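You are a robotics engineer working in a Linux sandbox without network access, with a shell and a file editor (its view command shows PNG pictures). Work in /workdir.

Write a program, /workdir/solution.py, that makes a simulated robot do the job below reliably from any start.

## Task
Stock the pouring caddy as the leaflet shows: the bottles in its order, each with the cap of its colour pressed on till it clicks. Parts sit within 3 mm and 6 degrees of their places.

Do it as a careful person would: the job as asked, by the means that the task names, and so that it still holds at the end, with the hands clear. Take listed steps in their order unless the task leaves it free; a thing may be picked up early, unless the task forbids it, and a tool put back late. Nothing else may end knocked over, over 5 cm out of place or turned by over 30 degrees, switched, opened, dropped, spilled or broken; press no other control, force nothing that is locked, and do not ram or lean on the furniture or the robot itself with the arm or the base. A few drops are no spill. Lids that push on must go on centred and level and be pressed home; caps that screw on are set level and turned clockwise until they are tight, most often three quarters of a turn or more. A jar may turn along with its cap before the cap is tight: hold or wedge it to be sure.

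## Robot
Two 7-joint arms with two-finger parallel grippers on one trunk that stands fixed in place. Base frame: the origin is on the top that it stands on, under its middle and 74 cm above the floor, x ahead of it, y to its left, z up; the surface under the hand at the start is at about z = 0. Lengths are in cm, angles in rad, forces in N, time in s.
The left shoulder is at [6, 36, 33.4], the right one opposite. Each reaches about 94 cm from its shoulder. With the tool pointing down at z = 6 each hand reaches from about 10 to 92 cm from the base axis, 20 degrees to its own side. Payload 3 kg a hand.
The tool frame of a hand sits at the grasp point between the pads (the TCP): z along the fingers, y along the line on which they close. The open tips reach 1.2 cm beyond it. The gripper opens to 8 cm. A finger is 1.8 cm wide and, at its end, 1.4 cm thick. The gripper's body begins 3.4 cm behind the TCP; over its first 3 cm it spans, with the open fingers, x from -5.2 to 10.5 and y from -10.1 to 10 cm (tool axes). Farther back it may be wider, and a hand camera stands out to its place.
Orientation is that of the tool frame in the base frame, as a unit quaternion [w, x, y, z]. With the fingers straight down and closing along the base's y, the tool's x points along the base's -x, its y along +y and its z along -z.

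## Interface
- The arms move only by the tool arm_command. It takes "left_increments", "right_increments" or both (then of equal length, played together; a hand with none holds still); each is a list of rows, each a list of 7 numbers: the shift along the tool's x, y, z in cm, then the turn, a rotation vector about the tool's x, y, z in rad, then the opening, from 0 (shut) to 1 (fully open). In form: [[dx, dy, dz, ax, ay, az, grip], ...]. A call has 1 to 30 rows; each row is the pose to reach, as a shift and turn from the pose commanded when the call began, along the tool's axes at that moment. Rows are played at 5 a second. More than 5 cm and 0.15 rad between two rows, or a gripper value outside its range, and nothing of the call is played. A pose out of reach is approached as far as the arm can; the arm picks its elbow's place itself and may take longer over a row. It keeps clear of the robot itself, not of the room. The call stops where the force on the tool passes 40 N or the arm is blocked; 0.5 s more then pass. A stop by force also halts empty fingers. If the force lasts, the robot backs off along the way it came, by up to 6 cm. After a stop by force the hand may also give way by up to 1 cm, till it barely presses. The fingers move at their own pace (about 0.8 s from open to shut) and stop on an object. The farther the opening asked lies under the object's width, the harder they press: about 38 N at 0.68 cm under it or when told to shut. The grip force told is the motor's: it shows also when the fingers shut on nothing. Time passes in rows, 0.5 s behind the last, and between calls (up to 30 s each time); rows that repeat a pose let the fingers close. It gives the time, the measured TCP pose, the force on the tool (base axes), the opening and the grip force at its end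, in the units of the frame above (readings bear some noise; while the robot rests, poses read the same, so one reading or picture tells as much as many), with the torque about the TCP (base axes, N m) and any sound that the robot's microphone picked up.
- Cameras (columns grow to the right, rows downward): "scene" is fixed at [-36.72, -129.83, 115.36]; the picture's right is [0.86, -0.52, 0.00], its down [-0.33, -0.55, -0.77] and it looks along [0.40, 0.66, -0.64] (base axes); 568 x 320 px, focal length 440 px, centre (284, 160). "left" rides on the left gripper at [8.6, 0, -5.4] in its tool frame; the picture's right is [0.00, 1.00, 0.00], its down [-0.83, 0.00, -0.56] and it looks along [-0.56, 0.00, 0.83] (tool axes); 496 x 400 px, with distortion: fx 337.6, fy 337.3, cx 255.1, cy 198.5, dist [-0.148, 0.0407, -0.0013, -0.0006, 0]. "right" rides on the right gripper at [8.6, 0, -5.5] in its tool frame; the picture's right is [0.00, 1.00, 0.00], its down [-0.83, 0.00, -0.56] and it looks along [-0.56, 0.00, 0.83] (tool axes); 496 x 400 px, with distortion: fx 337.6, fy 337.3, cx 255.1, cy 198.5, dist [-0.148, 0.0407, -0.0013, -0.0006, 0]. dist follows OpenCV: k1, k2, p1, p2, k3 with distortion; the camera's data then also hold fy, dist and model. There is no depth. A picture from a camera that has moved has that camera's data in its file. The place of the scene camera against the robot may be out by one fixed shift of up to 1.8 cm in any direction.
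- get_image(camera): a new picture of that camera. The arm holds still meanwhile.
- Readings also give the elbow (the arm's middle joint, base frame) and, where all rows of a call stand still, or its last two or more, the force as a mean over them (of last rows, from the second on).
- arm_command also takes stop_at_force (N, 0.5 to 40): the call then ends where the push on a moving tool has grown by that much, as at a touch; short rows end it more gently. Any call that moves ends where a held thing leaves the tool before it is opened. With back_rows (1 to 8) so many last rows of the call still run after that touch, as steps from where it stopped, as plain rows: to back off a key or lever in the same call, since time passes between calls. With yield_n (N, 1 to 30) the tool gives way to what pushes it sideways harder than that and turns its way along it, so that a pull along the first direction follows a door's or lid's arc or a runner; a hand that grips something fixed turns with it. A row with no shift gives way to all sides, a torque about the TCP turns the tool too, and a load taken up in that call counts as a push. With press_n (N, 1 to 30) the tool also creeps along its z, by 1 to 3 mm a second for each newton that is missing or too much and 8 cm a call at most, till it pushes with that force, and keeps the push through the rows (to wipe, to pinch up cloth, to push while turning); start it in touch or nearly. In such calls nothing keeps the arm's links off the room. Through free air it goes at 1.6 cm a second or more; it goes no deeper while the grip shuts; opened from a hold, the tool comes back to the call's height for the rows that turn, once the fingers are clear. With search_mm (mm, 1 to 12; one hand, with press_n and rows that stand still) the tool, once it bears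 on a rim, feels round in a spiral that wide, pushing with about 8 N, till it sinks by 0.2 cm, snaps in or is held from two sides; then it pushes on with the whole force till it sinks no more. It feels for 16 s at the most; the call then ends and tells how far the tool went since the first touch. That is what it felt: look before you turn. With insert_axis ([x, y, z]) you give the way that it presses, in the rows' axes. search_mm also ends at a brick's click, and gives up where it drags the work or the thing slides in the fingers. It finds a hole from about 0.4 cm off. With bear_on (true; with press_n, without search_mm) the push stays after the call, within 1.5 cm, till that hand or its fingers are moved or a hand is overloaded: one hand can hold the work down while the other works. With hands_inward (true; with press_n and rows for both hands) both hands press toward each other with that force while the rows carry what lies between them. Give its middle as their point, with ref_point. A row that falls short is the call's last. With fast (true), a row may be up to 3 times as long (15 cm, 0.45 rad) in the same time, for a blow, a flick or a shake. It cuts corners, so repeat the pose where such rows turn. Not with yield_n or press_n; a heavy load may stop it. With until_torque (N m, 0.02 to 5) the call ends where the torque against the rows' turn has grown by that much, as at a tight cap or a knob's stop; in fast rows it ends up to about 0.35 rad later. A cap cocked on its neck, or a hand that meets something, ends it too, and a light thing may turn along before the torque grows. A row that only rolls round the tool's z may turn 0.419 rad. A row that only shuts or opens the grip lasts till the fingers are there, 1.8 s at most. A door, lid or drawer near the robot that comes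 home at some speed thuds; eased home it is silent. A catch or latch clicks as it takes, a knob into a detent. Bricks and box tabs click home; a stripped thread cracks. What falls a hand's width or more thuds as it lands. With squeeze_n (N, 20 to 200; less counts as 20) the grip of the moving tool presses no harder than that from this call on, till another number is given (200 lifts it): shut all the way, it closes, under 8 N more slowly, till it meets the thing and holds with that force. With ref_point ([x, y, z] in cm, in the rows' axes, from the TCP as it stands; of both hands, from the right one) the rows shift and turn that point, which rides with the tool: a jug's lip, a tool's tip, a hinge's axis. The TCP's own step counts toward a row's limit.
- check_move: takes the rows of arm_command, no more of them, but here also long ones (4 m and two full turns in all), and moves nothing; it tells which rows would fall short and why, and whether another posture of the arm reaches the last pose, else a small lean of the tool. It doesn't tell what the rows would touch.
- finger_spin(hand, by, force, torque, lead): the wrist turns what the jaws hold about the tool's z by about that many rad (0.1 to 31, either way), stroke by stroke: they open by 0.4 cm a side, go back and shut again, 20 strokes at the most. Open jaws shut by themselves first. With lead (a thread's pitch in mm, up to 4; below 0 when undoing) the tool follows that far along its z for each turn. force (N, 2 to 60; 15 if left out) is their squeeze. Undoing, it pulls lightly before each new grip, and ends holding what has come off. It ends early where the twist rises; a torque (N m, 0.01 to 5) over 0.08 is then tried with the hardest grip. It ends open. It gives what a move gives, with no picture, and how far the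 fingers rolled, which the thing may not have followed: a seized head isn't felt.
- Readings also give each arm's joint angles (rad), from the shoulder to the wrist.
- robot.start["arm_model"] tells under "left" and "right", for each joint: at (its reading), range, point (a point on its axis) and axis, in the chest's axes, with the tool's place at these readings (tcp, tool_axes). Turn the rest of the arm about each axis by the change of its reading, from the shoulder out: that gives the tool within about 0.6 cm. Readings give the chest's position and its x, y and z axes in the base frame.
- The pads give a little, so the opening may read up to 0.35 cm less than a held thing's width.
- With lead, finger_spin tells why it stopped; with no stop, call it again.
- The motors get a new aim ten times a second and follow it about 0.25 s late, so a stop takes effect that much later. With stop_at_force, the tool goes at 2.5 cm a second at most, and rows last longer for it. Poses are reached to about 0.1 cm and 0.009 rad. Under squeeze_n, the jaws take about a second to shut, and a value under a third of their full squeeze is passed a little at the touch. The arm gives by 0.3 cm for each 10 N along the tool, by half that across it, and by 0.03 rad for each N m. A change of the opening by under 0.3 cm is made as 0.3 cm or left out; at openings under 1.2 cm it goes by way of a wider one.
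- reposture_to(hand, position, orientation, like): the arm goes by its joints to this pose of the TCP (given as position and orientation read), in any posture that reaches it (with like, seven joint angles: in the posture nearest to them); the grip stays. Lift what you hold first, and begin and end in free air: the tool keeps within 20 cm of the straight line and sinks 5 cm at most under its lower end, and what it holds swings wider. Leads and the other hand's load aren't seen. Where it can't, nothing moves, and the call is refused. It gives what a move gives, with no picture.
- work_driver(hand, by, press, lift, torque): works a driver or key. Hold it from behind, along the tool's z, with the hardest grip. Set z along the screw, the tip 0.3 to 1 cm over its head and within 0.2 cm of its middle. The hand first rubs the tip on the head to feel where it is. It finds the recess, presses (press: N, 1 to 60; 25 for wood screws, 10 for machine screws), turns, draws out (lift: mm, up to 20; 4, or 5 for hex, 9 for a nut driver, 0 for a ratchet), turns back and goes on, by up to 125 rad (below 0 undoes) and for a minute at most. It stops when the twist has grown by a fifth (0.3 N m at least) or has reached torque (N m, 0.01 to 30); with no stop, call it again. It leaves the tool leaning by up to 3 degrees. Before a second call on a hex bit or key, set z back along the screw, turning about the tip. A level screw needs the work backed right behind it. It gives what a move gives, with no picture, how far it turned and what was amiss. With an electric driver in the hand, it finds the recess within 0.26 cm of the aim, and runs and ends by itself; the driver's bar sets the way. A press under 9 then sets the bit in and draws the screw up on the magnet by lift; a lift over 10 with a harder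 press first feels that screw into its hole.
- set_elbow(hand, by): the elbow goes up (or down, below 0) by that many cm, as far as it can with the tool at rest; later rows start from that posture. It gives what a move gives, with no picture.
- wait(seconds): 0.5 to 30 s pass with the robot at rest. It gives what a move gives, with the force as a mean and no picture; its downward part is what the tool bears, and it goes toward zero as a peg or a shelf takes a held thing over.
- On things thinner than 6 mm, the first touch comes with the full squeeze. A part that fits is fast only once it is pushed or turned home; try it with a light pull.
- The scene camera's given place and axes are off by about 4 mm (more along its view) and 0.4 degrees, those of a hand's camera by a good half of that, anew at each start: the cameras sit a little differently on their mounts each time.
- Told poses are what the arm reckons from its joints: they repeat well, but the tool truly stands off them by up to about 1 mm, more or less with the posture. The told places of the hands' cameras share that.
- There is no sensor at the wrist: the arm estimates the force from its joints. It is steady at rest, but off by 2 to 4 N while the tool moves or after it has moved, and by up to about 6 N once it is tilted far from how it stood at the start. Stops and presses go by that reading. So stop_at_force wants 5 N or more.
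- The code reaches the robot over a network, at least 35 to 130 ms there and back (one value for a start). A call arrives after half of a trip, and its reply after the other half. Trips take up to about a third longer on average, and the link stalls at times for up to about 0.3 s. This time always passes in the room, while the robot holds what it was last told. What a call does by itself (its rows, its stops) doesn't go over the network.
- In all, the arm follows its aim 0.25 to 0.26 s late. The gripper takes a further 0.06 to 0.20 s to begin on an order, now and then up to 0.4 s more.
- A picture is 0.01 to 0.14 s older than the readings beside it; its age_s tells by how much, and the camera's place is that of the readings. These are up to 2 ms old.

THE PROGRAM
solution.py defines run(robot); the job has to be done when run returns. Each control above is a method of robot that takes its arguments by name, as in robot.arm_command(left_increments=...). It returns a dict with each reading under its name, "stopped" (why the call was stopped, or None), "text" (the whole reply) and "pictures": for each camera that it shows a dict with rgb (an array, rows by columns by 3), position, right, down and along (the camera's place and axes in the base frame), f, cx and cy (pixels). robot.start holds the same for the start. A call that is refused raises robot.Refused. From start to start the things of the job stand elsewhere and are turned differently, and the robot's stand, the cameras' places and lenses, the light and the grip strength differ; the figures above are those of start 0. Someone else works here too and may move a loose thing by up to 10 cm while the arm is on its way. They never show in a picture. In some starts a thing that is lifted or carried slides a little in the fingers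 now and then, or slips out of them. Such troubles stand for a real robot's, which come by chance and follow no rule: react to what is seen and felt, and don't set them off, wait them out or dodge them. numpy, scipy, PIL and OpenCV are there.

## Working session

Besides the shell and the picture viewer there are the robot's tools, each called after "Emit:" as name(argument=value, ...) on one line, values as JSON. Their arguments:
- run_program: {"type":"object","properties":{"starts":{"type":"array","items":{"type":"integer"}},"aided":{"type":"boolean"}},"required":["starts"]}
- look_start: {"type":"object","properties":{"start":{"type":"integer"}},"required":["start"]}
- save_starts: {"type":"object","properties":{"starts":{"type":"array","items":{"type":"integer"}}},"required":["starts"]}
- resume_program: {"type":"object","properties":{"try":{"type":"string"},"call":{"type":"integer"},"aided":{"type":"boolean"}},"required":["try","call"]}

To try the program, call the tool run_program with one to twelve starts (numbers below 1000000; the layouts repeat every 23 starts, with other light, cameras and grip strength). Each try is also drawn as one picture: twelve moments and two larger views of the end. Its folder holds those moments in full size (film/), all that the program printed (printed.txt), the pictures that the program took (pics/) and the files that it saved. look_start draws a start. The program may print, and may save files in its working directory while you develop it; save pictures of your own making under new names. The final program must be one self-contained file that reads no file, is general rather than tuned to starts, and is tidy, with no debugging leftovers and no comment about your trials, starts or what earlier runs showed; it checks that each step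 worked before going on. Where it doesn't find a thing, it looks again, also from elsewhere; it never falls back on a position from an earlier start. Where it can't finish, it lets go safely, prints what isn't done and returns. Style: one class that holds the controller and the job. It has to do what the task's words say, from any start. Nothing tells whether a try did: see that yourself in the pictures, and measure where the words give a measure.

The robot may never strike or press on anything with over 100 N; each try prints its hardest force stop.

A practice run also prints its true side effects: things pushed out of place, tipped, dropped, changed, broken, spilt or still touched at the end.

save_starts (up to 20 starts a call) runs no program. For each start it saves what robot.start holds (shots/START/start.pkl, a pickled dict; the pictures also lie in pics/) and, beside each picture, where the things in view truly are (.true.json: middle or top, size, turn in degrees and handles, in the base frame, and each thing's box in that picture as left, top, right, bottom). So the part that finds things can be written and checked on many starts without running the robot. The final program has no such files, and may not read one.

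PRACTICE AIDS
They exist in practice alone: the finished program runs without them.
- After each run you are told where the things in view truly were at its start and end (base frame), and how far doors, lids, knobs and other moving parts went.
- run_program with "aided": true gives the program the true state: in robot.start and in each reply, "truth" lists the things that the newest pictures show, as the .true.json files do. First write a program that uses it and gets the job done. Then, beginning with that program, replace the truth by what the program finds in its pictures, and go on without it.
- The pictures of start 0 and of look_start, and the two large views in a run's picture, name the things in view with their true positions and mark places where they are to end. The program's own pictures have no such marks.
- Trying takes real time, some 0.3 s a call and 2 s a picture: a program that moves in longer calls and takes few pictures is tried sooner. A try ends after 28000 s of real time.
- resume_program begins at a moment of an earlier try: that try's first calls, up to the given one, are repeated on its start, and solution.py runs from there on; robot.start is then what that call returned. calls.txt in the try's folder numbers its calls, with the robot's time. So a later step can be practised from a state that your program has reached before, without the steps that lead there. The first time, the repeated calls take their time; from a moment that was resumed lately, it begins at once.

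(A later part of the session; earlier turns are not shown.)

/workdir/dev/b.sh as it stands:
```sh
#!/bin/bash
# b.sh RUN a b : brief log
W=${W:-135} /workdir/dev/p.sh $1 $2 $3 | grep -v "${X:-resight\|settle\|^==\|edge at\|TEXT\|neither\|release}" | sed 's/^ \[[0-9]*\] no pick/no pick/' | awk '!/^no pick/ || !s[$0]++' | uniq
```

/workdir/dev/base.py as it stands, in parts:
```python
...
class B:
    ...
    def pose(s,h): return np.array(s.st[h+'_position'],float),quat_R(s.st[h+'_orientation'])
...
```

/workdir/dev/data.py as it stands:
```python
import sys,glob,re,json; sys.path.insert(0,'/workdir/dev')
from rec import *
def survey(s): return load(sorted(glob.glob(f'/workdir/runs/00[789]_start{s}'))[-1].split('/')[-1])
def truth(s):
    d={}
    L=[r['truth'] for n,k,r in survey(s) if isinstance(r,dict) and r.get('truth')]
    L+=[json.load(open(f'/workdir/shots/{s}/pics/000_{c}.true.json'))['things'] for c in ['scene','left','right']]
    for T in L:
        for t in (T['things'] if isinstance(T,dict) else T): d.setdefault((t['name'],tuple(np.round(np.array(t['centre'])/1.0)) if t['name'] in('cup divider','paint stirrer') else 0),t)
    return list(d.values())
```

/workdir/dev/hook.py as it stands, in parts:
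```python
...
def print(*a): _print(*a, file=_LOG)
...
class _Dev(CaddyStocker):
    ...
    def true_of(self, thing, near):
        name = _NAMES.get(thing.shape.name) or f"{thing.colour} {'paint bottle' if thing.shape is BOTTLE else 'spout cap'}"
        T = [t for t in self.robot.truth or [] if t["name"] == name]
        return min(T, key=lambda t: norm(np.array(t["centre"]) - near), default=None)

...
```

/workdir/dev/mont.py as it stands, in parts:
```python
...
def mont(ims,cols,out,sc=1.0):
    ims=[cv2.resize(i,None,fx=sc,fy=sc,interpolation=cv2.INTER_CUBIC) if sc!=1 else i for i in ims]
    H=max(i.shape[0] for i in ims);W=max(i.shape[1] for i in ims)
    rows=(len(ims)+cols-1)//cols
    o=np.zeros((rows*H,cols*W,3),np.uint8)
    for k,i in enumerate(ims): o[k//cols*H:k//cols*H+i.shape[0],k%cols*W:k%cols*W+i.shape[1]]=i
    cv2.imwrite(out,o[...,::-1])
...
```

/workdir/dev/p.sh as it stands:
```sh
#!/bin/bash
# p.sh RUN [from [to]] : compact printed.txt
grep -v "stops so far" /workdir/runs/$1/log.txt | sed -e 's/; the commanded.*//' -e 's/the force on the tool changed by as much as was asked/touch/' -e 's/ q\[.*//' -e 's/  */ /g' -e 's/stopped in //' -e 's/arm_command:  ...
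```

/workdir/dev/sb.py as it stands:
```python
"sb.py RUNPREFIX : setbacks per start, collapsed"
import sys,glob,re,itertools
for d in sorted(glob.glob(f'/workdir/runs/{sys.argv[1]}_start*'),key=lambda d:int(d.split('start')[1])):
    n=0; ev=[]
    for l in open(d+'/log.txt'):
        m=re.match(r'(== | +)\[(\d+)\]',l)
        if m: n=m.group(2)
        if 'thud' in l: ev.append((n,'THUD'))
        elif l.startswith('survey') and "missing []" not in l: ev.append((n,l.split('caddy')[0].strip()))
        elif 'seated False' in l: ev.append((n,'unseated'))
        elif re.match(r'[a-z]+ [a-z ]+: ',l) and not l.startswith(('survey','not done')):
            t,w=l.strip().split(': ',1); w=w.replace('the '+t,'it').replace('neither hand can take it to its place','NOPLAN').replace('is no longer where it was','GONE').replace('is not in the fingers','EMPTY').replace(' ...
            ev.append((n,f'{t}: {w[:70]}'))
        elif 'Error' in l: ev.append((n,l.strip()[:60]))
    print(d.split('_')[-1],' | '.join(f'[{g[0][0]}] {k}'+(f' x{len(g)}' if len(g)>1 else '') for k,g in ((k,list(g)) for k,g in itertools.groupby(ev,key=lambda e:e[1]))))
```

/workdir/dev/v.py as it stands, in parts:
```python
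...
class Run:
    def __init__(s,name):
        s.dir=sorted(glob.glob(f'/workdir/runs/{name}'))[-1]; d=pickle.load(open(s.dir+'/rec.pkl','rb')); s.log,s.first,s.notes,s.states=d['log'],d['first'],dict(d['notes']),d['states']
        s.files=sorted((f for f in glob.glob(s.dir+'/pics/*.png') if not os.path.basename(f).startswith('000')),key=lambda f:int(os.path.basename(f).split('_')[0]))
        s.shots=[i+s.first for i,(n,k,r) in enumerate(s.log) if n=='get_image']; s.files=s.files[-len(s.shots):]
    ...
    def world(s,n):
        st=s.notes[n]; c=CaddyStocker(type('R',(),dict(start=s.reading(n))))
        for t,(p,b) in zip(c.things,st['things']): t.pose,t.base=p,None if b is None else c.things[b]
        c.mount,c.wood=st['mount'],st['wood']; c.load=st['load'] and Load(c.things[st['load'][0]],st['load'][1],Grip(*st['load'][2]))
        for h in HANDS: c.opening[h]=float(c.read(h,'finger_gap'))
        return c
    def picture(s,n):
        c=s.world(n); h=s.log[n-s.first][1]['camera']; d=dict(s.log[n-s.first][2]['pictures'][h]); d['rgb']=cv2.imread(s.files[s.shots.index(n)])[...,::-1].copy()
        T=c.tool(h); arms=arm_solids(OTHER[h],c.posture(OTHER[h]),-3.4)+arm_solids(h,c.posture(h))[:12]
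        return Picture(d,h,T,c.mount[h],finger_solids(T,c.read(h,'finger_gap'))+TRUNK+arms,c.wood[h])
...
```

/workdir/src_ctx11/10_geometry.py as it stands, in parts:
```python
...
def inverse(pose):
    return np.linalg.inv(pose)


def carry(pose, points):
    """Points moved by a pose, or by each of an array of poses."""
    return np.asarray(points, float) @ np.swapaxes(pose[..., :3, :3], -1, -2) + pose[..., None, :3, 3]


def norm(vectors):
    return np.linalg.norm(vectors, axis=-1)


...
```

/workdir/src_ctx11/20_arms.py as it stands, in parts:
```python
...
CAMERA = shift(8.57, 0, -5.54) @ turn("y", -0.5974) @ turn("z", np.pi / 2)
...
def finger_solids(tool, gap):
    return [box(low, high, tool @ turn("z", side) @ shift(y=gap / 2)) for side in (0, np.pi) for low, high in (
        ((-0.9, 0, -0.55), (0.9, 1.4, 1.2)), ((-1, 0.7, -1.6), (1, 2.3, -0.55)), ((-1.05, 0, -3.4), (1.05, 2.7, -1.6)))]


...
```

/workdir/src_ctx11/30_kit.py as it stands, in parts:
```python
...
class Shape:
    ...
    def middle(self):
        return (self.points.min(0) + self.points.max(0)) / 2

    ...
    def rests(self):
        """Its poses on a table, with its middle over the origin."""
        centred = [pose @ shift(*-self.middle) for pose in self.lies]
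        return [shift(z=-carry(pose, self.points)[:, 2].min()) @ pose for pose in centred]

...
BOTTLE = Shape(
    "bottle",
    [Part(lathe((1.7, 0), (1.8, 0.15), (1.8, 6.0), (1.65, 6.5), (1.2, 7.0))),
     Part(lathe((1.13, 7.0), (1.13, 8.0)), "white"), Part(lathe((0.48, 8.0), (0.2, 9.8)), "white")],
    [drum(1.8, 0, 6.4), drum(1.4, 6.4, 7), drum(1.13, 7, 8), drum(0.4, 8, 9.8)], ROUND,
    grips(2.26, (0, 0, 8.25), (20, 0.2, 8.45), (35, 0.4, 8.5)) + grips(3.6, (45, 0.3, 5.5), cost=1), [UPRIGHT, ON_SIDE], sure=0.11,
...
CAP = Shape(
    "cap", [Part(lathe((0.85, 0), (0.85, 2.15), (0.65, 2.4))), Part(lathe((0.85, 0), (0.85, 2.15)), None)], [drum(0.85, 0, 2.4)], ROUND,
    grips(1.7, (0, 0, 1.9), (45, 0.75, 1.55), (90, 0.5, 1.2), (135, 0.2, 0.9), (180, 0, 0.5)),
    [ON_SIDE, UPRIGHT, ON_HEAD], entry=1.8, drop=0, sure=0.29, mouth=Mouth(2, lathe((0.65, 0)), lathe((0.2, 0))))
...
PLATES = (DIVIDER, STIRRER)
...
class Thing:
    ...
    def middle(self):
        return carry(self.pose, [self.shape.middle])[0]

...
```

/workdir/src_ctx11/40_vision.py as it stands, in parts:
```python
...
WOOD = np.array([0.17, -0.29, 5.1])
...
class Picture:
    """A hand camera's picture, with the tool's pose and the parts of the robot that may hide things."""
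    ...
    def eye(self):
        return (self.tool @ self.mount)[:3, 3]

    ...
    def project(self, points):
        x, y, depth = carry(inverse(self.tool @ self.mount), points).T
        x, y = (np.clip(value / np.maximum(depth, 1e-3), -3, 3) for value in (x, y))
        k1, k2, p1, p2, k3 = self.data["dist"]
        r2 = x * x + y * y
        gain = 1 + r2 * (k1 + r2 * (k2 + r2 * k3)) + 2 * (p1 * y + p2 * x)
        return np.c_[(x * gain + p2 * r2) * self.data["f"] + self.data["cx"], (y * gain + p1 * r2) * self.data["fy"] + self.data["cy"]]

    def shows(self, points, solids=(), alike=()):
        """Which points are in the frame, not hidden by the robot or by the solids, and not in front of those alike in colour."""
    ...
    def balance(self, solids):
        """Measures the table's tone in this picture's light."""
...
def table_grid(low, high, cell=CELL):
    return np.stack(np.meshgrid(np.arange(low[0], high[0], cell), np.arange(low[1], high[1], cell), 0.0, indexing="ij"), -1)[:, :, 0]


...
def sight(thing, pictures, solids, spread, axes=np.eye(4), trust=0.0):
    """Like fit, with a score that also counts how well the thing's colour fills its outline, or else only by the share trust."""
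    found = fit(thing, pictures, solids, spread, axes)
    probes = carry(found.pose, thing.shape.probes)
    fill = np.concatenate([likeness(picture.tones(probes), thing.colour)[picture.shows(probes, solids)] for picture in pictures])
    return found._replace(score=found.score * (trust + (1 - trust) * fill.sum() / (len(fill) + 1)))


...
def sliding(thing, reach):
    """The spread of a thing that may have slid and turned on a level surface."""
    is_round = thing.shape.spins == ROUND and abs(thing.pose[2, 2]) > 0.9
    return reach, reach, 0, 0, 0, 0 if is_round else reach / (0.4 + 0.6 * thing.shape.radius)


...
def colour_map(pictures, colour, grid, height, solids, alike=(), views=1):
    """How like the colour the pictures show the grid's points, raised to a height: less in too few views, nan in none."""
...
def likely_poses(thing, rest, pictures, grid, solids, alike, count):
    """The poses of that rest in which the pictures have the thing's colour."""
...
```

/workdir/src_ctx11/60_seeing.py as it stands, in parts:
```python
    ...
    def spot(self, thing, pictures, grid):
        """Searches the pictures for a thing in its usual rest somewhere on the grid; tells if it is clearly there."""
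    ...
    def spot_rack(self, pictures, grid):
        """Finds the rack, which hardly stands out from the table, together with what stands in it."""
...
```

```bash
cd /workdir; grep -v "head pan" runs/022_start38/log.txt | tail -32 | cut -c1-200; tail -3 runs/022_start38/calls.txt; cat runs/022_start38/printed.txt | tail; cat dev/lib.py dev/mont.py
```

```text
  [103] resight yellow bottle 0.28 d [0.12 0.15 0.   0.   0.   0.  ]
  [106] resight yellow bottle 0.17 d [-0.01  0.04  0.    0.    0.    0.  ]
  [107] settle x0 miss [-0.01 -0.03 -0.04] rot [ 0.01  0.11 -0.3 ] yellow bottle err [-0.14  0.06  0.  ] tilt 0
  [109] put seat [35.33 -7.17  1.1 ] cost 1.0 q[ 0.9  -0.24 -0.13  2.65 -0.05  0.73 -1.28]
  [113] aim [0.33 0.35 0.35] gap 2.23 dgrip [-0.01  0.   -0.03] [ 0.16 -0.76  0.  ] dhost [0.04 0.01 0.  ] yellow bottle err [-0.1   0.07  0.  ] tilt 0 brown caddy err [ 0.05 -0.04  0.  ] tilt 0
  [116] aim [0.22 0.22 0.22] gap 2.23 dgrip [-0.01  0.   -0.02] [0.01 0.15 0.  ] dhost [-0.01  0.04  0.  ] yellow bottle err [-0.05  0.1   0.04] tilt 1 brown caddy err [0.04 0.   0.  ] tilt 0
  [118] settle x1 miss [-0.03  0.01 -0.01] rot [0.16 0.05 0.34] 
  [119] release at [ 0.05 -0.02 -0.02] F [-2.4  0.7  3.2]
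  [124] seated yellow bottle True [0.21 0.14 0.1 ] [-0.04  0.02 -0.   -0.12  0.2  -0.  ] yellow bottle err [-0.07  0.04  0.  ] tilt 0
== [124] t=180 real=200 purple bottle
  [124] pick purple bottle [19.09 17.32  4.9 ] right lean 20 w2.26 cost 2.2 q[ 0.98  0.09  0.29  2.32  0.49  0.63 -1.48] cpu 3.1
  [127] resight purple bottle 0.39 d [ 0.13 -0.01  0.    0.    0.    0.  ]
  [130] resight purple bottle 0.26 d [-0.09  0.06  0.    0.    0.    0.  ]
  [131] settle x0 miss [-0.01 -0.02 -0.01] rot [ 0.16 -0.03 -0.13] purple bottle err [-0.17  0.07  0.  ] tilt 0
  [133] put seat [ 35.31 -12.56   1.1 ] cost 2.8 q[-0.09 -0.37  0.64  2.67  0.68  0.99 -2.29]
  [137] aim [0.34 0.35 0.35] gap 2.20 dgrip [-0.02 -0.01 -0.04] [ 0.25 -0.1  -0.09] dhost [ 0.04 -0.02  0.  ] purple bottle err [-0.12  0.11 -0.  ] tilt 0 brown caddy err [ 0.06 -0.06  0.  ] tilt 0
  [140] aim [0.35 0.35 0.36] gap 2.20 dgrip [-0.   -0.   -0.01] [-0.04  0.18  0.01] dhost [0.02 0.05 0.  ] purple bottle err [-0.09  0.09  0.08] tilt 0 brown caddy err [ 0.08 -0.01  0.  ] tilt 0
  [145] settle x4 miss [-0.04  0.09 -0.08] rot [ 0.03  0.2  -0.  ] 
  [146] STOP arm_command: stopped in row 7 (right hand): touch
  [146] release at [ 0.01 -0.04  0.04] F [-1.4  0.6 -0.9]
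  [151] seated purple bottle True [0.34 0.33 0.06] [ 0.03 -0.03  0.   -0.07 -0.18  0.  ] purple bottle err [-0.02  0.01  0.  ] tilt 0
== [151] t=217 real=239 orange bottle
  [151] pick orange bottle [58.58 12.48  4.9 ] right lean 0 w2.26 cost 2.4 q[ 0.91  0.63 -0.22  1.45  0.14  1.07 -0.9 ] cpu 0.7
  [156] resight orange bottle 0.29 d [-0.05 -0.02  0.    0.    0.    0.  ]
  [156] resight orange cap 0.02 d [ 0.   -0.2  -0.05  3.36 -0.    0.  ]
orange bottle: the orange cap is no longer where it was
== [156] t=224 real=245 orange bottle
  [172] locate orange cap [0.   0.07] False  cpu 10
  [187] locate orange cap [0.   0.08] False  cpu 14
  [196] locate orange cap [0.   0.16] False  cpu 11
  [213] locate orange cap [0.   0.09] False  cpu 10
  [225] locate orange cap [0.   0.07] False  cpu 10
235 395.6 s reposture_to
236 396.6 s wait
237 396.7 s get_image
import sys,glob; sys.path.insert(0,'/workdir/dev')
from data import *
exec(compile(''.join(open(_f).read() for _f in sorted(glob.glob('/workdir/src/[0-9]*.py'))),'/workdir/dev/all.py','exec')); open('/workdir/dev/all.py','w').write(''.join(open(_f).read() for _f in sorted(glob.glob('/workdir/src/[0-9]*.py'))))
np.set_printoptions(precision=2,suppress=True,linewidth=220)
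KINDS={'pouring caddy':(CADDY,'brown',0),'split cup':(SPLIT_CUP,'white',90),'cup divider':(DIVIDER,'teal',90),'paint stirrer':(STIRRER,'table',0),'measuring cup':(MEASURING_CUP,'sky',0),'flower strainer':(STRAINER,'pink',0),'small black canvas':(CANVAS,'black',0)}
def true_thing(t):
    n=t['name']
    if n.endswith('paint bottle'): sh,c,a=BOTTLE,n.split()[0],0
    elif n.endswith('spout cap'): sh,c,a=CAP,n.split()[0],0
    elif n in KINDS: sh,c,a=KINDS[n]
    else: return None
    return Thing(sh,c,shift(*t['centre'])@turn('z',np.radians(t['yaw']+a))@turn('y',-np.radians(t['tilt']) if t['tilt']>20 else 0)@shift(*-sh.middle))
def true_things(s): return [t for t in map(true_thing,truth(s)) if t]
def tool_of(rd,h):
    T=shift(*rd[h+'_position']); T[:3,:3]=Rotation.from_quat(np.roll(rd[h+'_orientation'],-1)).as_matrix(); return T
def pictures_of(log,mounts=None):
    out=[]
    for i,c,p,rd,_ in pics(log):
        if c=='scene': continue
        T=tool_of(rd,c); o=OTHER[c]
        P=Picture(p,c,T,(mounts or {}).get(c,CAMERA),finger_solids(T,rd[c+'_finger_gap'])+TRUNK+arm_solids(o,np.array(rd[o+'_joint angles']))+arm_solids(c,np.array(rd[c+'_joint angles']),False)[:12])
        P.balance([]); P.index=i; P.rd=rd; out.append(P)
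    return out
def draw(P,things,solids=(),sc=2,crop=None,col=(0,255,0)):
    im=cv2.resize(P.data['rgb'],None,fx=sc,fy=sc,interpolation=cv2.INTER_CUBIC); al=[]
    for t in things:
        pts,n,_=outline(P,t,solids); uv=(P.project(pts)+.5)*sc-.5 if len(pts) else np.zeros((0,2)); al.append(uv)
        for u in uv: cv2.circle(im,tuple(np.int32(u*16)),12,col,-1,shift=4)
    if crop:
        c=np.vstack(al).mean(0).astype(int); im=cv2.copyMakeBorder(im,crop,crop,crop,crop,0)[c[1]:c[1]+2*crop,c[0]:c[0]+2*crop]
    return np.ascontiguousarray(im[::-1,::-1])
def pad_mount(Ps):
    f=fit(Thing(PADS,'black',np.eye(4)),[replace(P,robot=[],tool=np.eye(4),mount=CAMERA) for P in Ps],[],(.14,.14,.3,.0015,.0015,.0015),CAMERA)
    return inverse(f.pose)@CAMERA,f.score
def calibrated(log):
    Ps=pictures_of(log)
    for h in HANDS:
        own=[P for P in Ps if P.hand==h and P.rd[h+'_finger_gap']>7.95]
        if own:
            M=pad_mount(own[:4])[0]
            for P in Ps:
                if P.hand==h: P.mount=M
    return Ps
import sys,pickle,cv2,numpy as np
def mont(ims,cols,out,sc=1.0):
    ims=[cv2.resize(i,None,fx=sc,fy=sc,interpolation=cv2.INTER_CUBIC) if sc!=1 else i for i in ims]
    H=max(i.shape[0] for i in ims);W=max(i.shape[1] for i in ims)
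    rows=(len(ims)+cols-1)//cols
    o=np.zeros((rows*H,cols*W,3),np.uint8)
    for k,i in enumerate(ims): o[k//cols*H:k//cols*H+i.shape[0],k%cols*W:k%cols*W+i.shape[1]]=i
    cv2.imwrite(out,o[...,::-1])
if __name__=='__main__':
    L=pickle.load(open(sys.argv[1]+'/log.pkl','rb'))
    idx=[int(a) for a in sys.argv[2].split(',')]
    mont([np.ascontiguousarray(L[i]['rgb'][::-1,::-1] if L[i]['cam']!='scene' else L[i]['rgb']) for i in idx],int(sys.argv[3]),'/workdir/pics/m.png',float(sys.argv[4]))
```

```bash
cd /workdir/dev; cat > t75.py <<'E'
"t75.py RUN x y : crops of all pictures that have the point in frame (from the json camera data)"
from lib import *
import json,os
from mont import mont
def load(run):
    out=[]
    for f in sorted(glob.glob(f'/workdir/runs/{run}/pics/*.png'),key=lambda f:int(os.path.basename(f).split('_')[0])):
        if 'scene' in f: continue
        d=json.load(open(f[:-4]+'.json')); d['rgb']=cv2.imread(f)[...,::-1].copy()
        T=np.eye(4); T[:3,0],T[:3,1],T[:3,2],T[:3,3]=d['right'],d['down'],d['along'],d['position']
        P=Picture(d,'left',T@inverse(CAMERA),CAMERA,finger_solids(T@inverse(CAMERA),8)); P.n=int(os.path.basename(f).split('_')[0]); out.append(P)
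    return out
if __name__=='__main__':
    p=np.array([[float(sys.argv[2]),float(sys.argv[3]),0.85]]); ims=[]
    for P in load(sys.argv[1]):
        if P.shows(p).all() and norm(P.eye-p[0])<60:
            u=P.project(p)[0].astype(int); r=int(337*9/norm(P.eye-p[0]))
            im=cv2.copyMakeBorder(P.data['rgb'],r,r,r,r,0)[u[1]:u[1]+2*r,u[0]:u[0]+2*r]
            im=cv2.resize(im,(220,220),interpolation=cv2.INTER_CUBIC); cv2.putText(im,str(P.n),(3,14),0,.5,(255,0,0),1); ims.append(im)
    mont(ims[:24],6,'/workdir/pics/m.png')
E
python3 t75.py 022_start34 45.8 -33.6
```

```text
(no output)
```

View /workdir/pics/m.png

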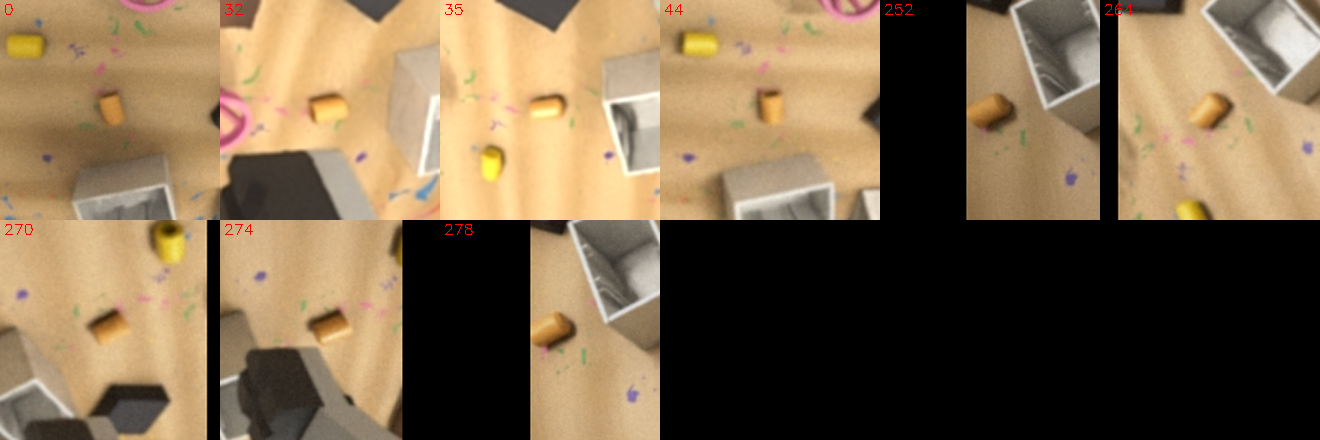

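```bash
cd /workdir/dev; export OMP_NUM_THREADS=1 OPENBLAS_NUM_THREADS=1; cat > t76.py <<'E'
from t75 import *
run=sys.argv[1]; Ps=[P for P in load(run) if 0<P.n<=int(sys.argv[2])]
w=WOOD.copy()
for P in Ps: P.wood=w; P.balance([]); w=P.wood; print(P.n,P.eye,P.wood, (P.data['rgb'][...,0]>250).mean().round(2))
cap=Thing(CAP,'orange'); grid=table_grid((2,-60),(70,52))
poses=likely_poses(cap,CAP.rests[0],Ps,grid,[],[],8)
for reach in (.7,.3):
    S=[sight(replace(cap,pose=p),Ps,[],sliding(replace(cap,pose=p),reach)) for p in poses]; poses=[s.pose for s in S]
for s in S[::1]: print(round(s.score,2),s.pose[:3,3])
votes=colour_map(Ps,'orange',grid,.85,[])
cv2.imwrite('/workdir/pics/m.png',cv2.resize(np.uint8(255*np.nan_to_num(votes))[::-1,::-1],None,fx=4,fy=4,interpolation=0))
E
python3 t76.py 022_start34 36
```

```text
11 [16.73 17.97 46.54] [ 0.19 -0.32  5.25] 0.15
14 [15.46  4.93 42.17] [ 0.2  -0.33  5.25] 0.12
18 [17.94 35.69 46.03] [ 0.19 -0.32  5.22] 0.04
21 [27.9  35.67 40.39] [ 0.2  -0.32  5.1 ] 0.0
25 [27.95  7.72 40.36] [ 0.2  -0.34  5.07] 0.0
28 [17.98  7.78 46.02] [ 0.2  -0.32  5.24] 0.17
32 [17.94  1.71 40.37] [ 0.2  -0.33  5.2 ] 0.05
35 [50.    1.7  40.34] [ 0.19 -0.33  5.29] 0.14
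0.26 [40.73 34.02  0.85]
0.4 [ 46.28 -32.75   0.85]
0.19 [21.56 25.02  0.85]
0.04 [ 7.13 45.82  0.85]
```

View /workdir/pics/m.png

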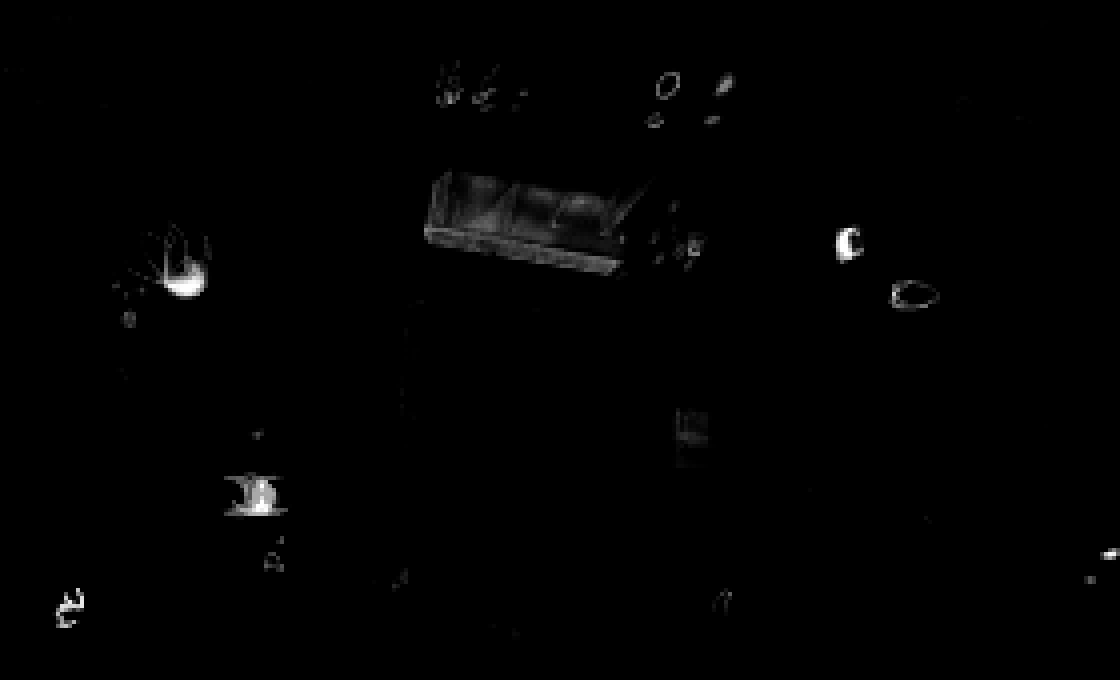

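```bash
cd /workdir/dev; export OMP_NUM_THREADS=1 OPENBLAS_NUM_THREADS=1; python3 t76.py 022_start34 48 | tail -7; python3 t75.py 022_start34 21.56 25.02; cp ../pics/m.png ../pics/m1.png;  python3 t75.py 022_start34 40.7 34; python3 -c "
import cv2,numpy as np
a=cv2.imread('/workdir/pics/m1.png')[:440];b=cv2.imread('/workdir/pics/m.png')[:440];cv2.imwrite('/workdir/pics/m.png',np.vstack([a,b]))"
```

```text
35 [50.    1.7  40.34] [ 0.19 -0.33  5.29] 0.14
44 [ 28.04 -48.18  40.26] [ 0.19 -0.33  5.09] 0.0
48 [ 17.97 -48.21  45.83] [ 0.19 -0.32  5.12] 0.0
0.26 [40.73 34.02  0.85]
0.25 [ 46.53 -33.32   0.85]
0.19 [21.56 25.02  0.85]
0.04 [ 7.13 45.82  0.85]
```

View /workdir/pics/m.png

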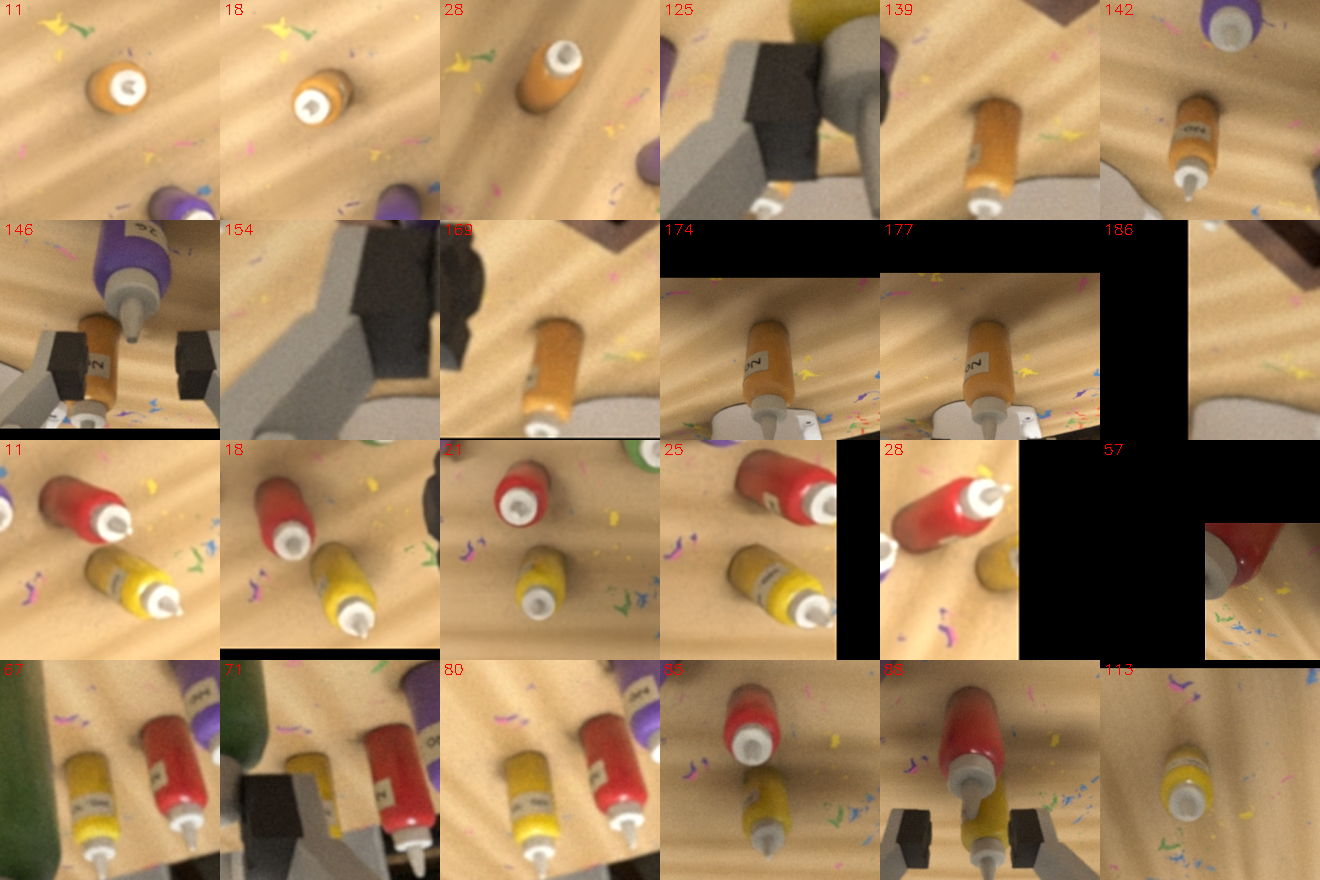

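```bash
cd /workdir/dev; export OMP_NUM_THREADS=1 OPENBLAS_NUM_THREADS=1; cat > t77.py <<'E'
"t77.py RUNS... : replay the survey's vision; margins of true against false sightings"
from v import *
import t75,time
NAMES={"caddy":"pouring caddy","split cup":"split cup","divider":"cup divider","stirrer":"paint stirrer","measuring cup":"measuring cup","strainer":"flower strainer","canvas":"small black canvas"}
def survey_set(name):
    R=Run(name); end=min(R.states); ns=[n for n in R.shots if n<=end]; mount=R.notes[ns[-1]]['mount']
    Ps=[R.picture(n) for n in ns]
    for P in Ps: P.mount=mount[P.hand]
    T=[t for n in [0]+ns for t in (R.log[n][2].get('truth') or [])]
    return R,Ps,T,R.world(ns[-1])
def replay(name):
    R,Ps,T,c=survey_set(name); st=R.states[min(R.states)]
    for t in c.things: t.pose=t.base=None
    c.caddy.pose=st['things'][0][0]; y=c.caddy.middle[1]; c.grid=table_grid((-6,y-70),(80,y+70)); near=c.grid[20:-25,40:-30]
    c.leaflet.pose=st['things'][2][0]; c.spot_rack(Ps,near); out=[]
    global best_of; keep=best_of
    for thing in sorted(c.stock,key=lambda t:(t.shape is CAP,-t.shape.sure)):
        if thing.shape in PLATES: continue
        seen=[]
        def best_of(s): s=list(s); seen[:]=s; return keep(s)
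        import lib; lib.best_of=best_of
        c.spot(thing,Ps,near); lib.best_of=keep
        nm=NAMES.get(thing.shape.name) or f"{thing.colour} {'paint bottle' if thing.shape is BOTTLE else 'spout cap'}"
        tr=[t['centre'] for t in T if t['name']==nm]
        if not tr: continue
        d=[norm(carry(s.pose,[thing.shape.middle])[0]-tr[0]) for s in seen]
        good=max([s.score for s,e in zip(seen,d) if e<1],default=0); bad=max([s.score for s,e in zip(seen,d) if e>=1],default=0)
        out.append((str(thing),good/thing.shape.sure,bad/thing.shape.sure))
    best_of=keep
    return out
if __name__=='__main__':
    res={}
    for name in sys.argv[2:]:
        for d in sorted(glob.glob(f'/workdir/runs/{name}_start*')):
            if os.path.exists(d+'/rec.pkl'):
                try: res[d]=replay(os.path.basename(d))
                except Exception as e: print(d,repr(e)); continue
                print(os.path.basename(d),' | '.join(f'{n} {g:.1f}/{b:.1f}' for n,g,b in res[d] if g<1.25 or b>0.65),flush=True)
    pickle.dump(res,open(sys.argv[1],'wb'))
E
(python3 t77.py /tmp/a.pkl 022 021 > /tmp/a.txt 2>&1 &  python3 t77.py /tmp/b.pkl 018 016 > /tmp/b.txt 2>&1; wait); cat /tmp/a.txt /tmp/b.txt | cut -c1-250
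```

```text
022_start23 black canvas 1.9/0.7 | sky measuring cup 1.9/0.7
022_start24 sky measuring cup 1.5/0.8
022_start27 black canvas 1.8/0.7 | sky measuring cup 2.0/0.8
022_start28 sky measuring cup 2.3/0.8
022_start29 black canvas 2.7/0.7 | sky measuring cup 2.6/0.8
022_start35 black canvas 2.3/0.7 | sky measuring cup 2.3/0.9
022_start36 
022_start37 black canvas 2.1/0.8 | sky measuring cup 2.2/0.7
022_start42 white split cup 1.8/0.8 | black canvas 1.8/0.7 | sky measuring cup 1.9/1.0
022_start45 sky measuring cup 1.9/1.0
021_start0 black canvas 1.9/0.8 | sky measuring cup 2.1/0.9 | blue bottle 2.0/1.6
021_start1 sky measuring cup 1.6/0.8 | blue bottle 1.8/1.5
021_start11 black canvas 1.5/0.8 | sky measuring cup 1.7/0.8 | orange bottle 1.6/1.0
021_start13 
021_start16 sky measuring cup 2.0/0.8
021_start20 black canvas 2.3/0.7 | sky measuring cup 2.1/0.7 | orange cap 1.8/1.0
021_start22 sky measuring cup 1.9/1.0
021_start5 sky measuring cup 2.3/0.8
021_start8 black canvas 1.2/0.6 | sky measuring cup 2.0/0.9
021_start9 sky measuring cup 1.3/0.9
018_start0 black canvas 1.6/0.7 | sky measuring cup 2.0/0.9
018_start10 black canvas 2.1/0.9
018_start11 black canvas 1.5/0.8 | sky measuring cup 1.8/0.7
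018_start14 black canvas 2.2/0.8 | sky measuring cup 2.5/0.8 | orange cap 1.6/0.8
018_start19 white split cup 2.0/0.9 | black canvas 2.0/0.7 | sky measuring cup 2.2/1.2
018_start2 black canvas 2.1/0.7 | sky measuring cup 1.7/0.7
018_start22 sky measuring cup 1.9/0.9
018_start3 black canvas 1.9/0.7 | sky measuring cup 1.8/1.1
018_start4 sky measuring cup 2.0/0.8
018_start7 sky measuring cup 2.1/0.9
018_start8 sky measuring cup 2.0/0.9
018_start9 sky measuring cup 1.2/0.9
016_start1 sky measuring cup 1.5/0.8
016_start10 black canvas 2.1/0.8
016_start13 black canvas 2.2/0.9
016_start16 sky measuring cup 1.9/0.7 | red bottle 1.1/0.3
016_start18 black canvas 2.1/0.7 | sky measuring cup 1.4/0.9
016_start20 black canvas 2.4/0.7 | sky measuring cup 2.0/0.7 | orange cap 1.7/1.0
016_start4 sky measuring cup 2.0/0.8
016_start5 sky measuring cup 2.7/0.7
016_start6 black canvas 2.8/0.9 | sky measuring cup 2.5/0.9
016_start8 sky measuring cup 2.1/0.9
```

```bash
cd /workdir; python3 dev/sb.py 022 | cut -c1-1500
```

```text
start23 [206] green cap: row 2 (left hand): the force on the tool changed by as much as was ask | [289] red cap: the right arm cannot get out of the way | [484] purple cap: the arm strays from its way | [516] purple cap: no free way for the left arm | [563] orange cap: stopped (left hand): the held thing left the tool | [660] THUD | [660] orange cap: row 5 (right hand): the held thing left the tool | [850] black canvas: no free way for the right arm x3 | [887] black canvas: the left arm falls short x2
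start24 [198] green cap: the left arm falls short | [205] green cap: row 8 (left hand): the arm was blocked (forearm on something outside) | [265] green cap: it GONE | [695] black canvas: the brown caddy GONE | [781] black canvas: the brown caddy was not found | [781] TypeError: 'NoneType' object is not subscriptable
start27 [96] yellow bottle: it EMPTY | [168] orange bottle: it EMPTY | [213] blue bottle: the left arm falls short | [272] green cap: it GONE | [561] blue cap: row 8 (right hand): the held thing left the tool | [818] white split cup: no free way for the left arm x3 | [860] white split cup: the arm strays from its way | [1061] sky measuring cup: it does not go in | [1425] blue cap: it EMPTY
start28 [214] blue bottle: the arm strays from its way | [253] green cap: the arm strays from its way x5 | [280] green cap: the left arm falls short | [280] green cap: no free way for the left arm | [285] green cap: the arm strays from its way | [294] green cap: the left arm falls short | [433] yellow cap: the arm strays from its way | [440] yellow cap: the left arm falls short | [534] purple cap: the arm strays from its way x2 | [548] purple cap: the left arm falls short x3 | [560] purple cap: the arm strays from its way x2 | [848] pink strainer: the arm strays from its way | [889] sky measuring cup: it does not go in
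start29 [151] orange bottle: the arm strays from its way x2 | [753] blue cap: the arm strays from its way x3 | [973] sky measuring cup: the right arm falls short
start34 [314] red cap: the orange cap GONE
start35 [84] yellow bottle: the arm strays from its way | [785] pink strainer: the arm strays from its way
start36 [275] red cap: the right arm cannot get out of the way x12 | [448] white split cup: row 7 (right hand): the force on the tool changed by as much as was as | [486] white split cup: no free way for the left arm x3
start37 [599] white split cup: the arm strays from its way | [696] black canvas: no free way for the right arm x2 | [720] pink strainer: no free way for the right arm | [735] pink strainer: the arm strays from its way
start38 [156] orange bottle: the orange cap GONE
start42 [161] THUD | [161] orange bottle: it EMPTY | [541] orange cap: the arm strays from its way | [904] birch stirrer: it does not go in x4 | [1042] birch stirrer: the right arm falls short
start45 [182] blue bottle: it EMPTY | [221] green cap: no free way for the right arm | [367] yellow cap: row 4 (left hand): the held thing left the tool | [399] yellow cap: the arm strays from its way | [432] yellow cap: NOPLAN x9 | [596] white split cup: it does not go in x6 | [838] white split cup: it EMPTY | [924] white split cup: the arm strays from its way | [933] white split cup: the left arm falls short | [1343] yellow cap: NOPLAN x12 | [1348] white split cup: it has shifted | [1356] white split cup: the left arm has not reached its posture | [1366] white split cup: row 4 (left hand): the force on the tool changed by as much as was ask x10 | [1631] THUD | [1631] sky measuring cup: row 3 (right hand): the held thing left the tool | [1751] yellow cap: NOPLAN x12 | [1753] white split cup: the arm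 strays from its way | [1766] white split cup: the left arm falls short | [1776] white split cup: row 4 (left hand): the force on the tool changed by as much as was ask x10
```

```bash
cd /workdir; W=170 X="settle\|^==\|TEXT\|neither" dev/b.sh 022_start45 570 640 | head -70
```

```text
 [572] aim [0.36 0.36 0.36] gap 0.21 dgrip [0.02 0. 0.02] [0.07 -0.72 0.3 ] dhost [0.01 -0.03 0. ] white split cup err [0.02 0. 0.1 ] tilt 1 brown caddy err [-0.05 0.05 0
 [575] STOP row 3 (left hand): touch
 [575] edge at [0.32 -0.24 0.89] [-5.2 -8.1 0.1] lag [0.04 0.03 0.67] F [1.2 0.1 1.9]
 [577] STOP row 3 (left hand): touch
 [577] edge at [0.18 -0.31 0.87] [-5.2 -8.1 0.1] lag [0.02 -0.03 0.61] F [-0.6 0.3 -0.8]
 [583] STOP row 2 (left hand): touch
 [583] edge at [0.29 -0.24 0.88] [-5.2 -8.1 0.1] lag [-0.02 0.03 0.65] F [0.9 -0.6 0.2]
 [588] STOP row 3 (left hand): touch
 [588] edge at [0.02 -0.37 0.84] [-5.3 -8.1 -0.4] lag [-0. 0.02 0.6 ] F [-0.1 -0.2 -0.3]
 [591] STOP row 2 (left hand): touch
 [591] edge at [0.45 -0.15 0.87] [-5.1 -8.1 0.1] lag [-0.02 0.02 0.62] F [-0.3 0.2 0. ]
 [593] STOP row 3 (left hand): touch
 [593] edge at [0.03 -0.37 0.84] [-5.1 -8.1 0.1] lag [0.03 0.04 0.64] F [0.6 -0.1 1.1]
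 [596] STOP row 3 (left hand): touch
 [596] edge at [0.55 -0.07 0.91] [-5.2 -8.1 0.1] lag [0.02 0.04 0.62] F [-0.5 0.1 1.2]
white split cup: the white split cup does not go in
 [597] put seat [27.57 58.86 1.6 ] cost 2.9
 [600] aim [0.32 0.32 0.32] gap 0.21 dgrip [0.01 -0. 0.01] [0.04 -0.05 -0.11] dhost [-0.02 0.01 0. ] white split cup err [0.07 0.04 0.08] tilt 0 brown caddy err [-0.07 0.
 [603] aim [0.37 0.37 0.37] gap 0.21 dgrip [0. 0. 0.] [0.03 0. 0.02] dhost [0.03 -0. 0. ] white split cup err [0.07 0.03 0.06] tilt 0 brown caddy err [-0.04 0.06 0. ] til
 [606] STOP row 3 (left hand): touch
 [606] edge at [-0.33 -0.2 0.73] [-4.7 8.2 0.1] lag [-0.03 0.04 0.52] F [0.4 0.4 0.7]
 [609] STOP row 4 (left hand): touch
 [609] edge at [-0.32 -0.16 0.76] [-5.4 7.9 0.1] lag [0.04 0.02 0.47] F [0.5 1. 0.6]
 [611] STOP row 4 (left hand): touch
 [611] edge at [-0.19 -0.31 0.78] [-5.5 7.9 0.1] lag [-0.01 0. 0.6 ] F [-0.4 -0.1 0.6]
 [617] STOP row 4 (left hand): touch
 [617] edge at [-0.41 -0.1 0.74] [-4.8 8.1 -0.4] lag [0.09 0.04 0.51] F [0.4 1.4 1.6]
 [619] STOP row 4 (left hand): touch
 [619] edge at [-0.09 -0.31 0.69] [-4.9 8.1 0.2] lag [0.01 0.03 0.53] F [-0.8 1.1 -0.7]
 [625] STOP row 4 (left hand): touch
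 [625] edge at [-0.49 0. 0.74] [-5.3 7.9 0.1] lag [-0. 0.03 0.53] F [-0.2 -1.1 0.9]
 [631] STOP row 4 (left hand): touch
 [631] edge at [0.02 -0.43 0.72] [-5.3 7.9 0.1] lag [0.04 0.06 0.42] F [0.1 0.3 1.1]
white split cup: the white split cup does not go in
 [632] put seat [27.56 58.86 1.6 ] cost 2.5
 [635] aim [0.31 0.31 0.31] gap 0.21 dgrip [0. -0. 0.] [0. -0.09 -0.04] dhost [-0.01 0.03 -0. ] white split cup err [0.07 0.05 0.03] tilt 0 brown caddy err [-0.04 0.09 0.
 [638] aim [0.11 0.49 0.39] gap 0.17 dgrip [0.01 0.01 0.47] [-0.34 -0.05 0.05] dhost [0. -0. 0.] white split cup err [-0.03 -0. 0.09] tilt 1 brown caddy err [-0.04 0.09 0
```

```bash
cd /workdir; W=190 X="settle\|^==\|TEXT\|neither" dev/b.sh 022_start45 350 445 | head -30; cd dev; python3 v.py 022_start45 395:432 3 0.85 draw
```

```text
 [350] STOP row 6 (left hand): touch
 [350] HEARD snap
 [350] release at [0.02 0.07 0.06] F [-1.2 1. 2.9]
 [353] face yellow cap [] lean 90 -> 90 
 [353] pick yellow cap [17.05 43.31 0.85] left lean 14 w7.1 cost 19.9
 [358] resight yellow cap 0.57 d [0. -0.04 0.17 1.56 0. 0. ]
 [361] resight yellow cap 0.55 d [0. -0.01 0.08 0.03 0. 0. ]
 [364] put stopover [31.2 92.87 0.85] cost 12.7
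 [365] REFUSED reposture_to it found no way there; nothing moved
 [367] STOP row 4 (left hand): the held thing left the tool
yellow cap: row 4 (left hand): the held thing left the tool
 [382] locate yellow cap [0. 0.22] False cpu 8
 [391] locate yellow cap [0. 0.3] [26.94 61.64 2.92] lean 22 level False base None cpu 14
 [394] resight brown caddy 0.38 d [-0.55 -0.12 0. 0. 0. -0.05]
 [394] resight yellow cap 0.39 d [-0.09 -0.04 -0.13 2.86 -3.58 -0. ]
 [394] face yellow cap [0. -0.3] lean 22 -> 24 
no pick for yellow cap [26.84 61.78 2.75]
 [394] pick blue cap [12.43 48.55 0.85] left lean 48 w2.8 cost 11.5
 [399] REFUSED reposture_to it found no way there; nothing moved
yellow cap: the arm strays from its way
 [401] pick blue cap [12.43 48.55 0.85] left lean 53 w2.8 cost 11.0
 [410] put stopover [31.2 92.87 0.85] cost 11.3
 [414] aim [0.64 0.66 0.72] gap 2.60 dgrip [0. 0. 0.] [-0. 0. -0.] dhost None 
 [417] aim [0.64 0.67 0.72] gap 2.58 dgrip [0. 0. 0.] [-0. 0. -0.] dhost None 
 [419] release at [-3.82 59.21 -8.23] F [0.2 1.5 4.3]
 [432] locate blue cap [0. 0.72] [30.12 93.38 0.85] lean 90 level True base None cpu 6
 [438] resight purple cap 0.63 d [0. -0.02 0.09 3.25 -0. 0. ]
 [438] face purple cap [0. -0.14] lean 90 -> 90 
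 [438] pick purple cap [43.93 22.13 0.85] left lean 45 w1.7 cost 6.5
 [442] resight purple cap 0.66 d [-0. 0.01 -0.04 -2.78 0. -0. ]
```

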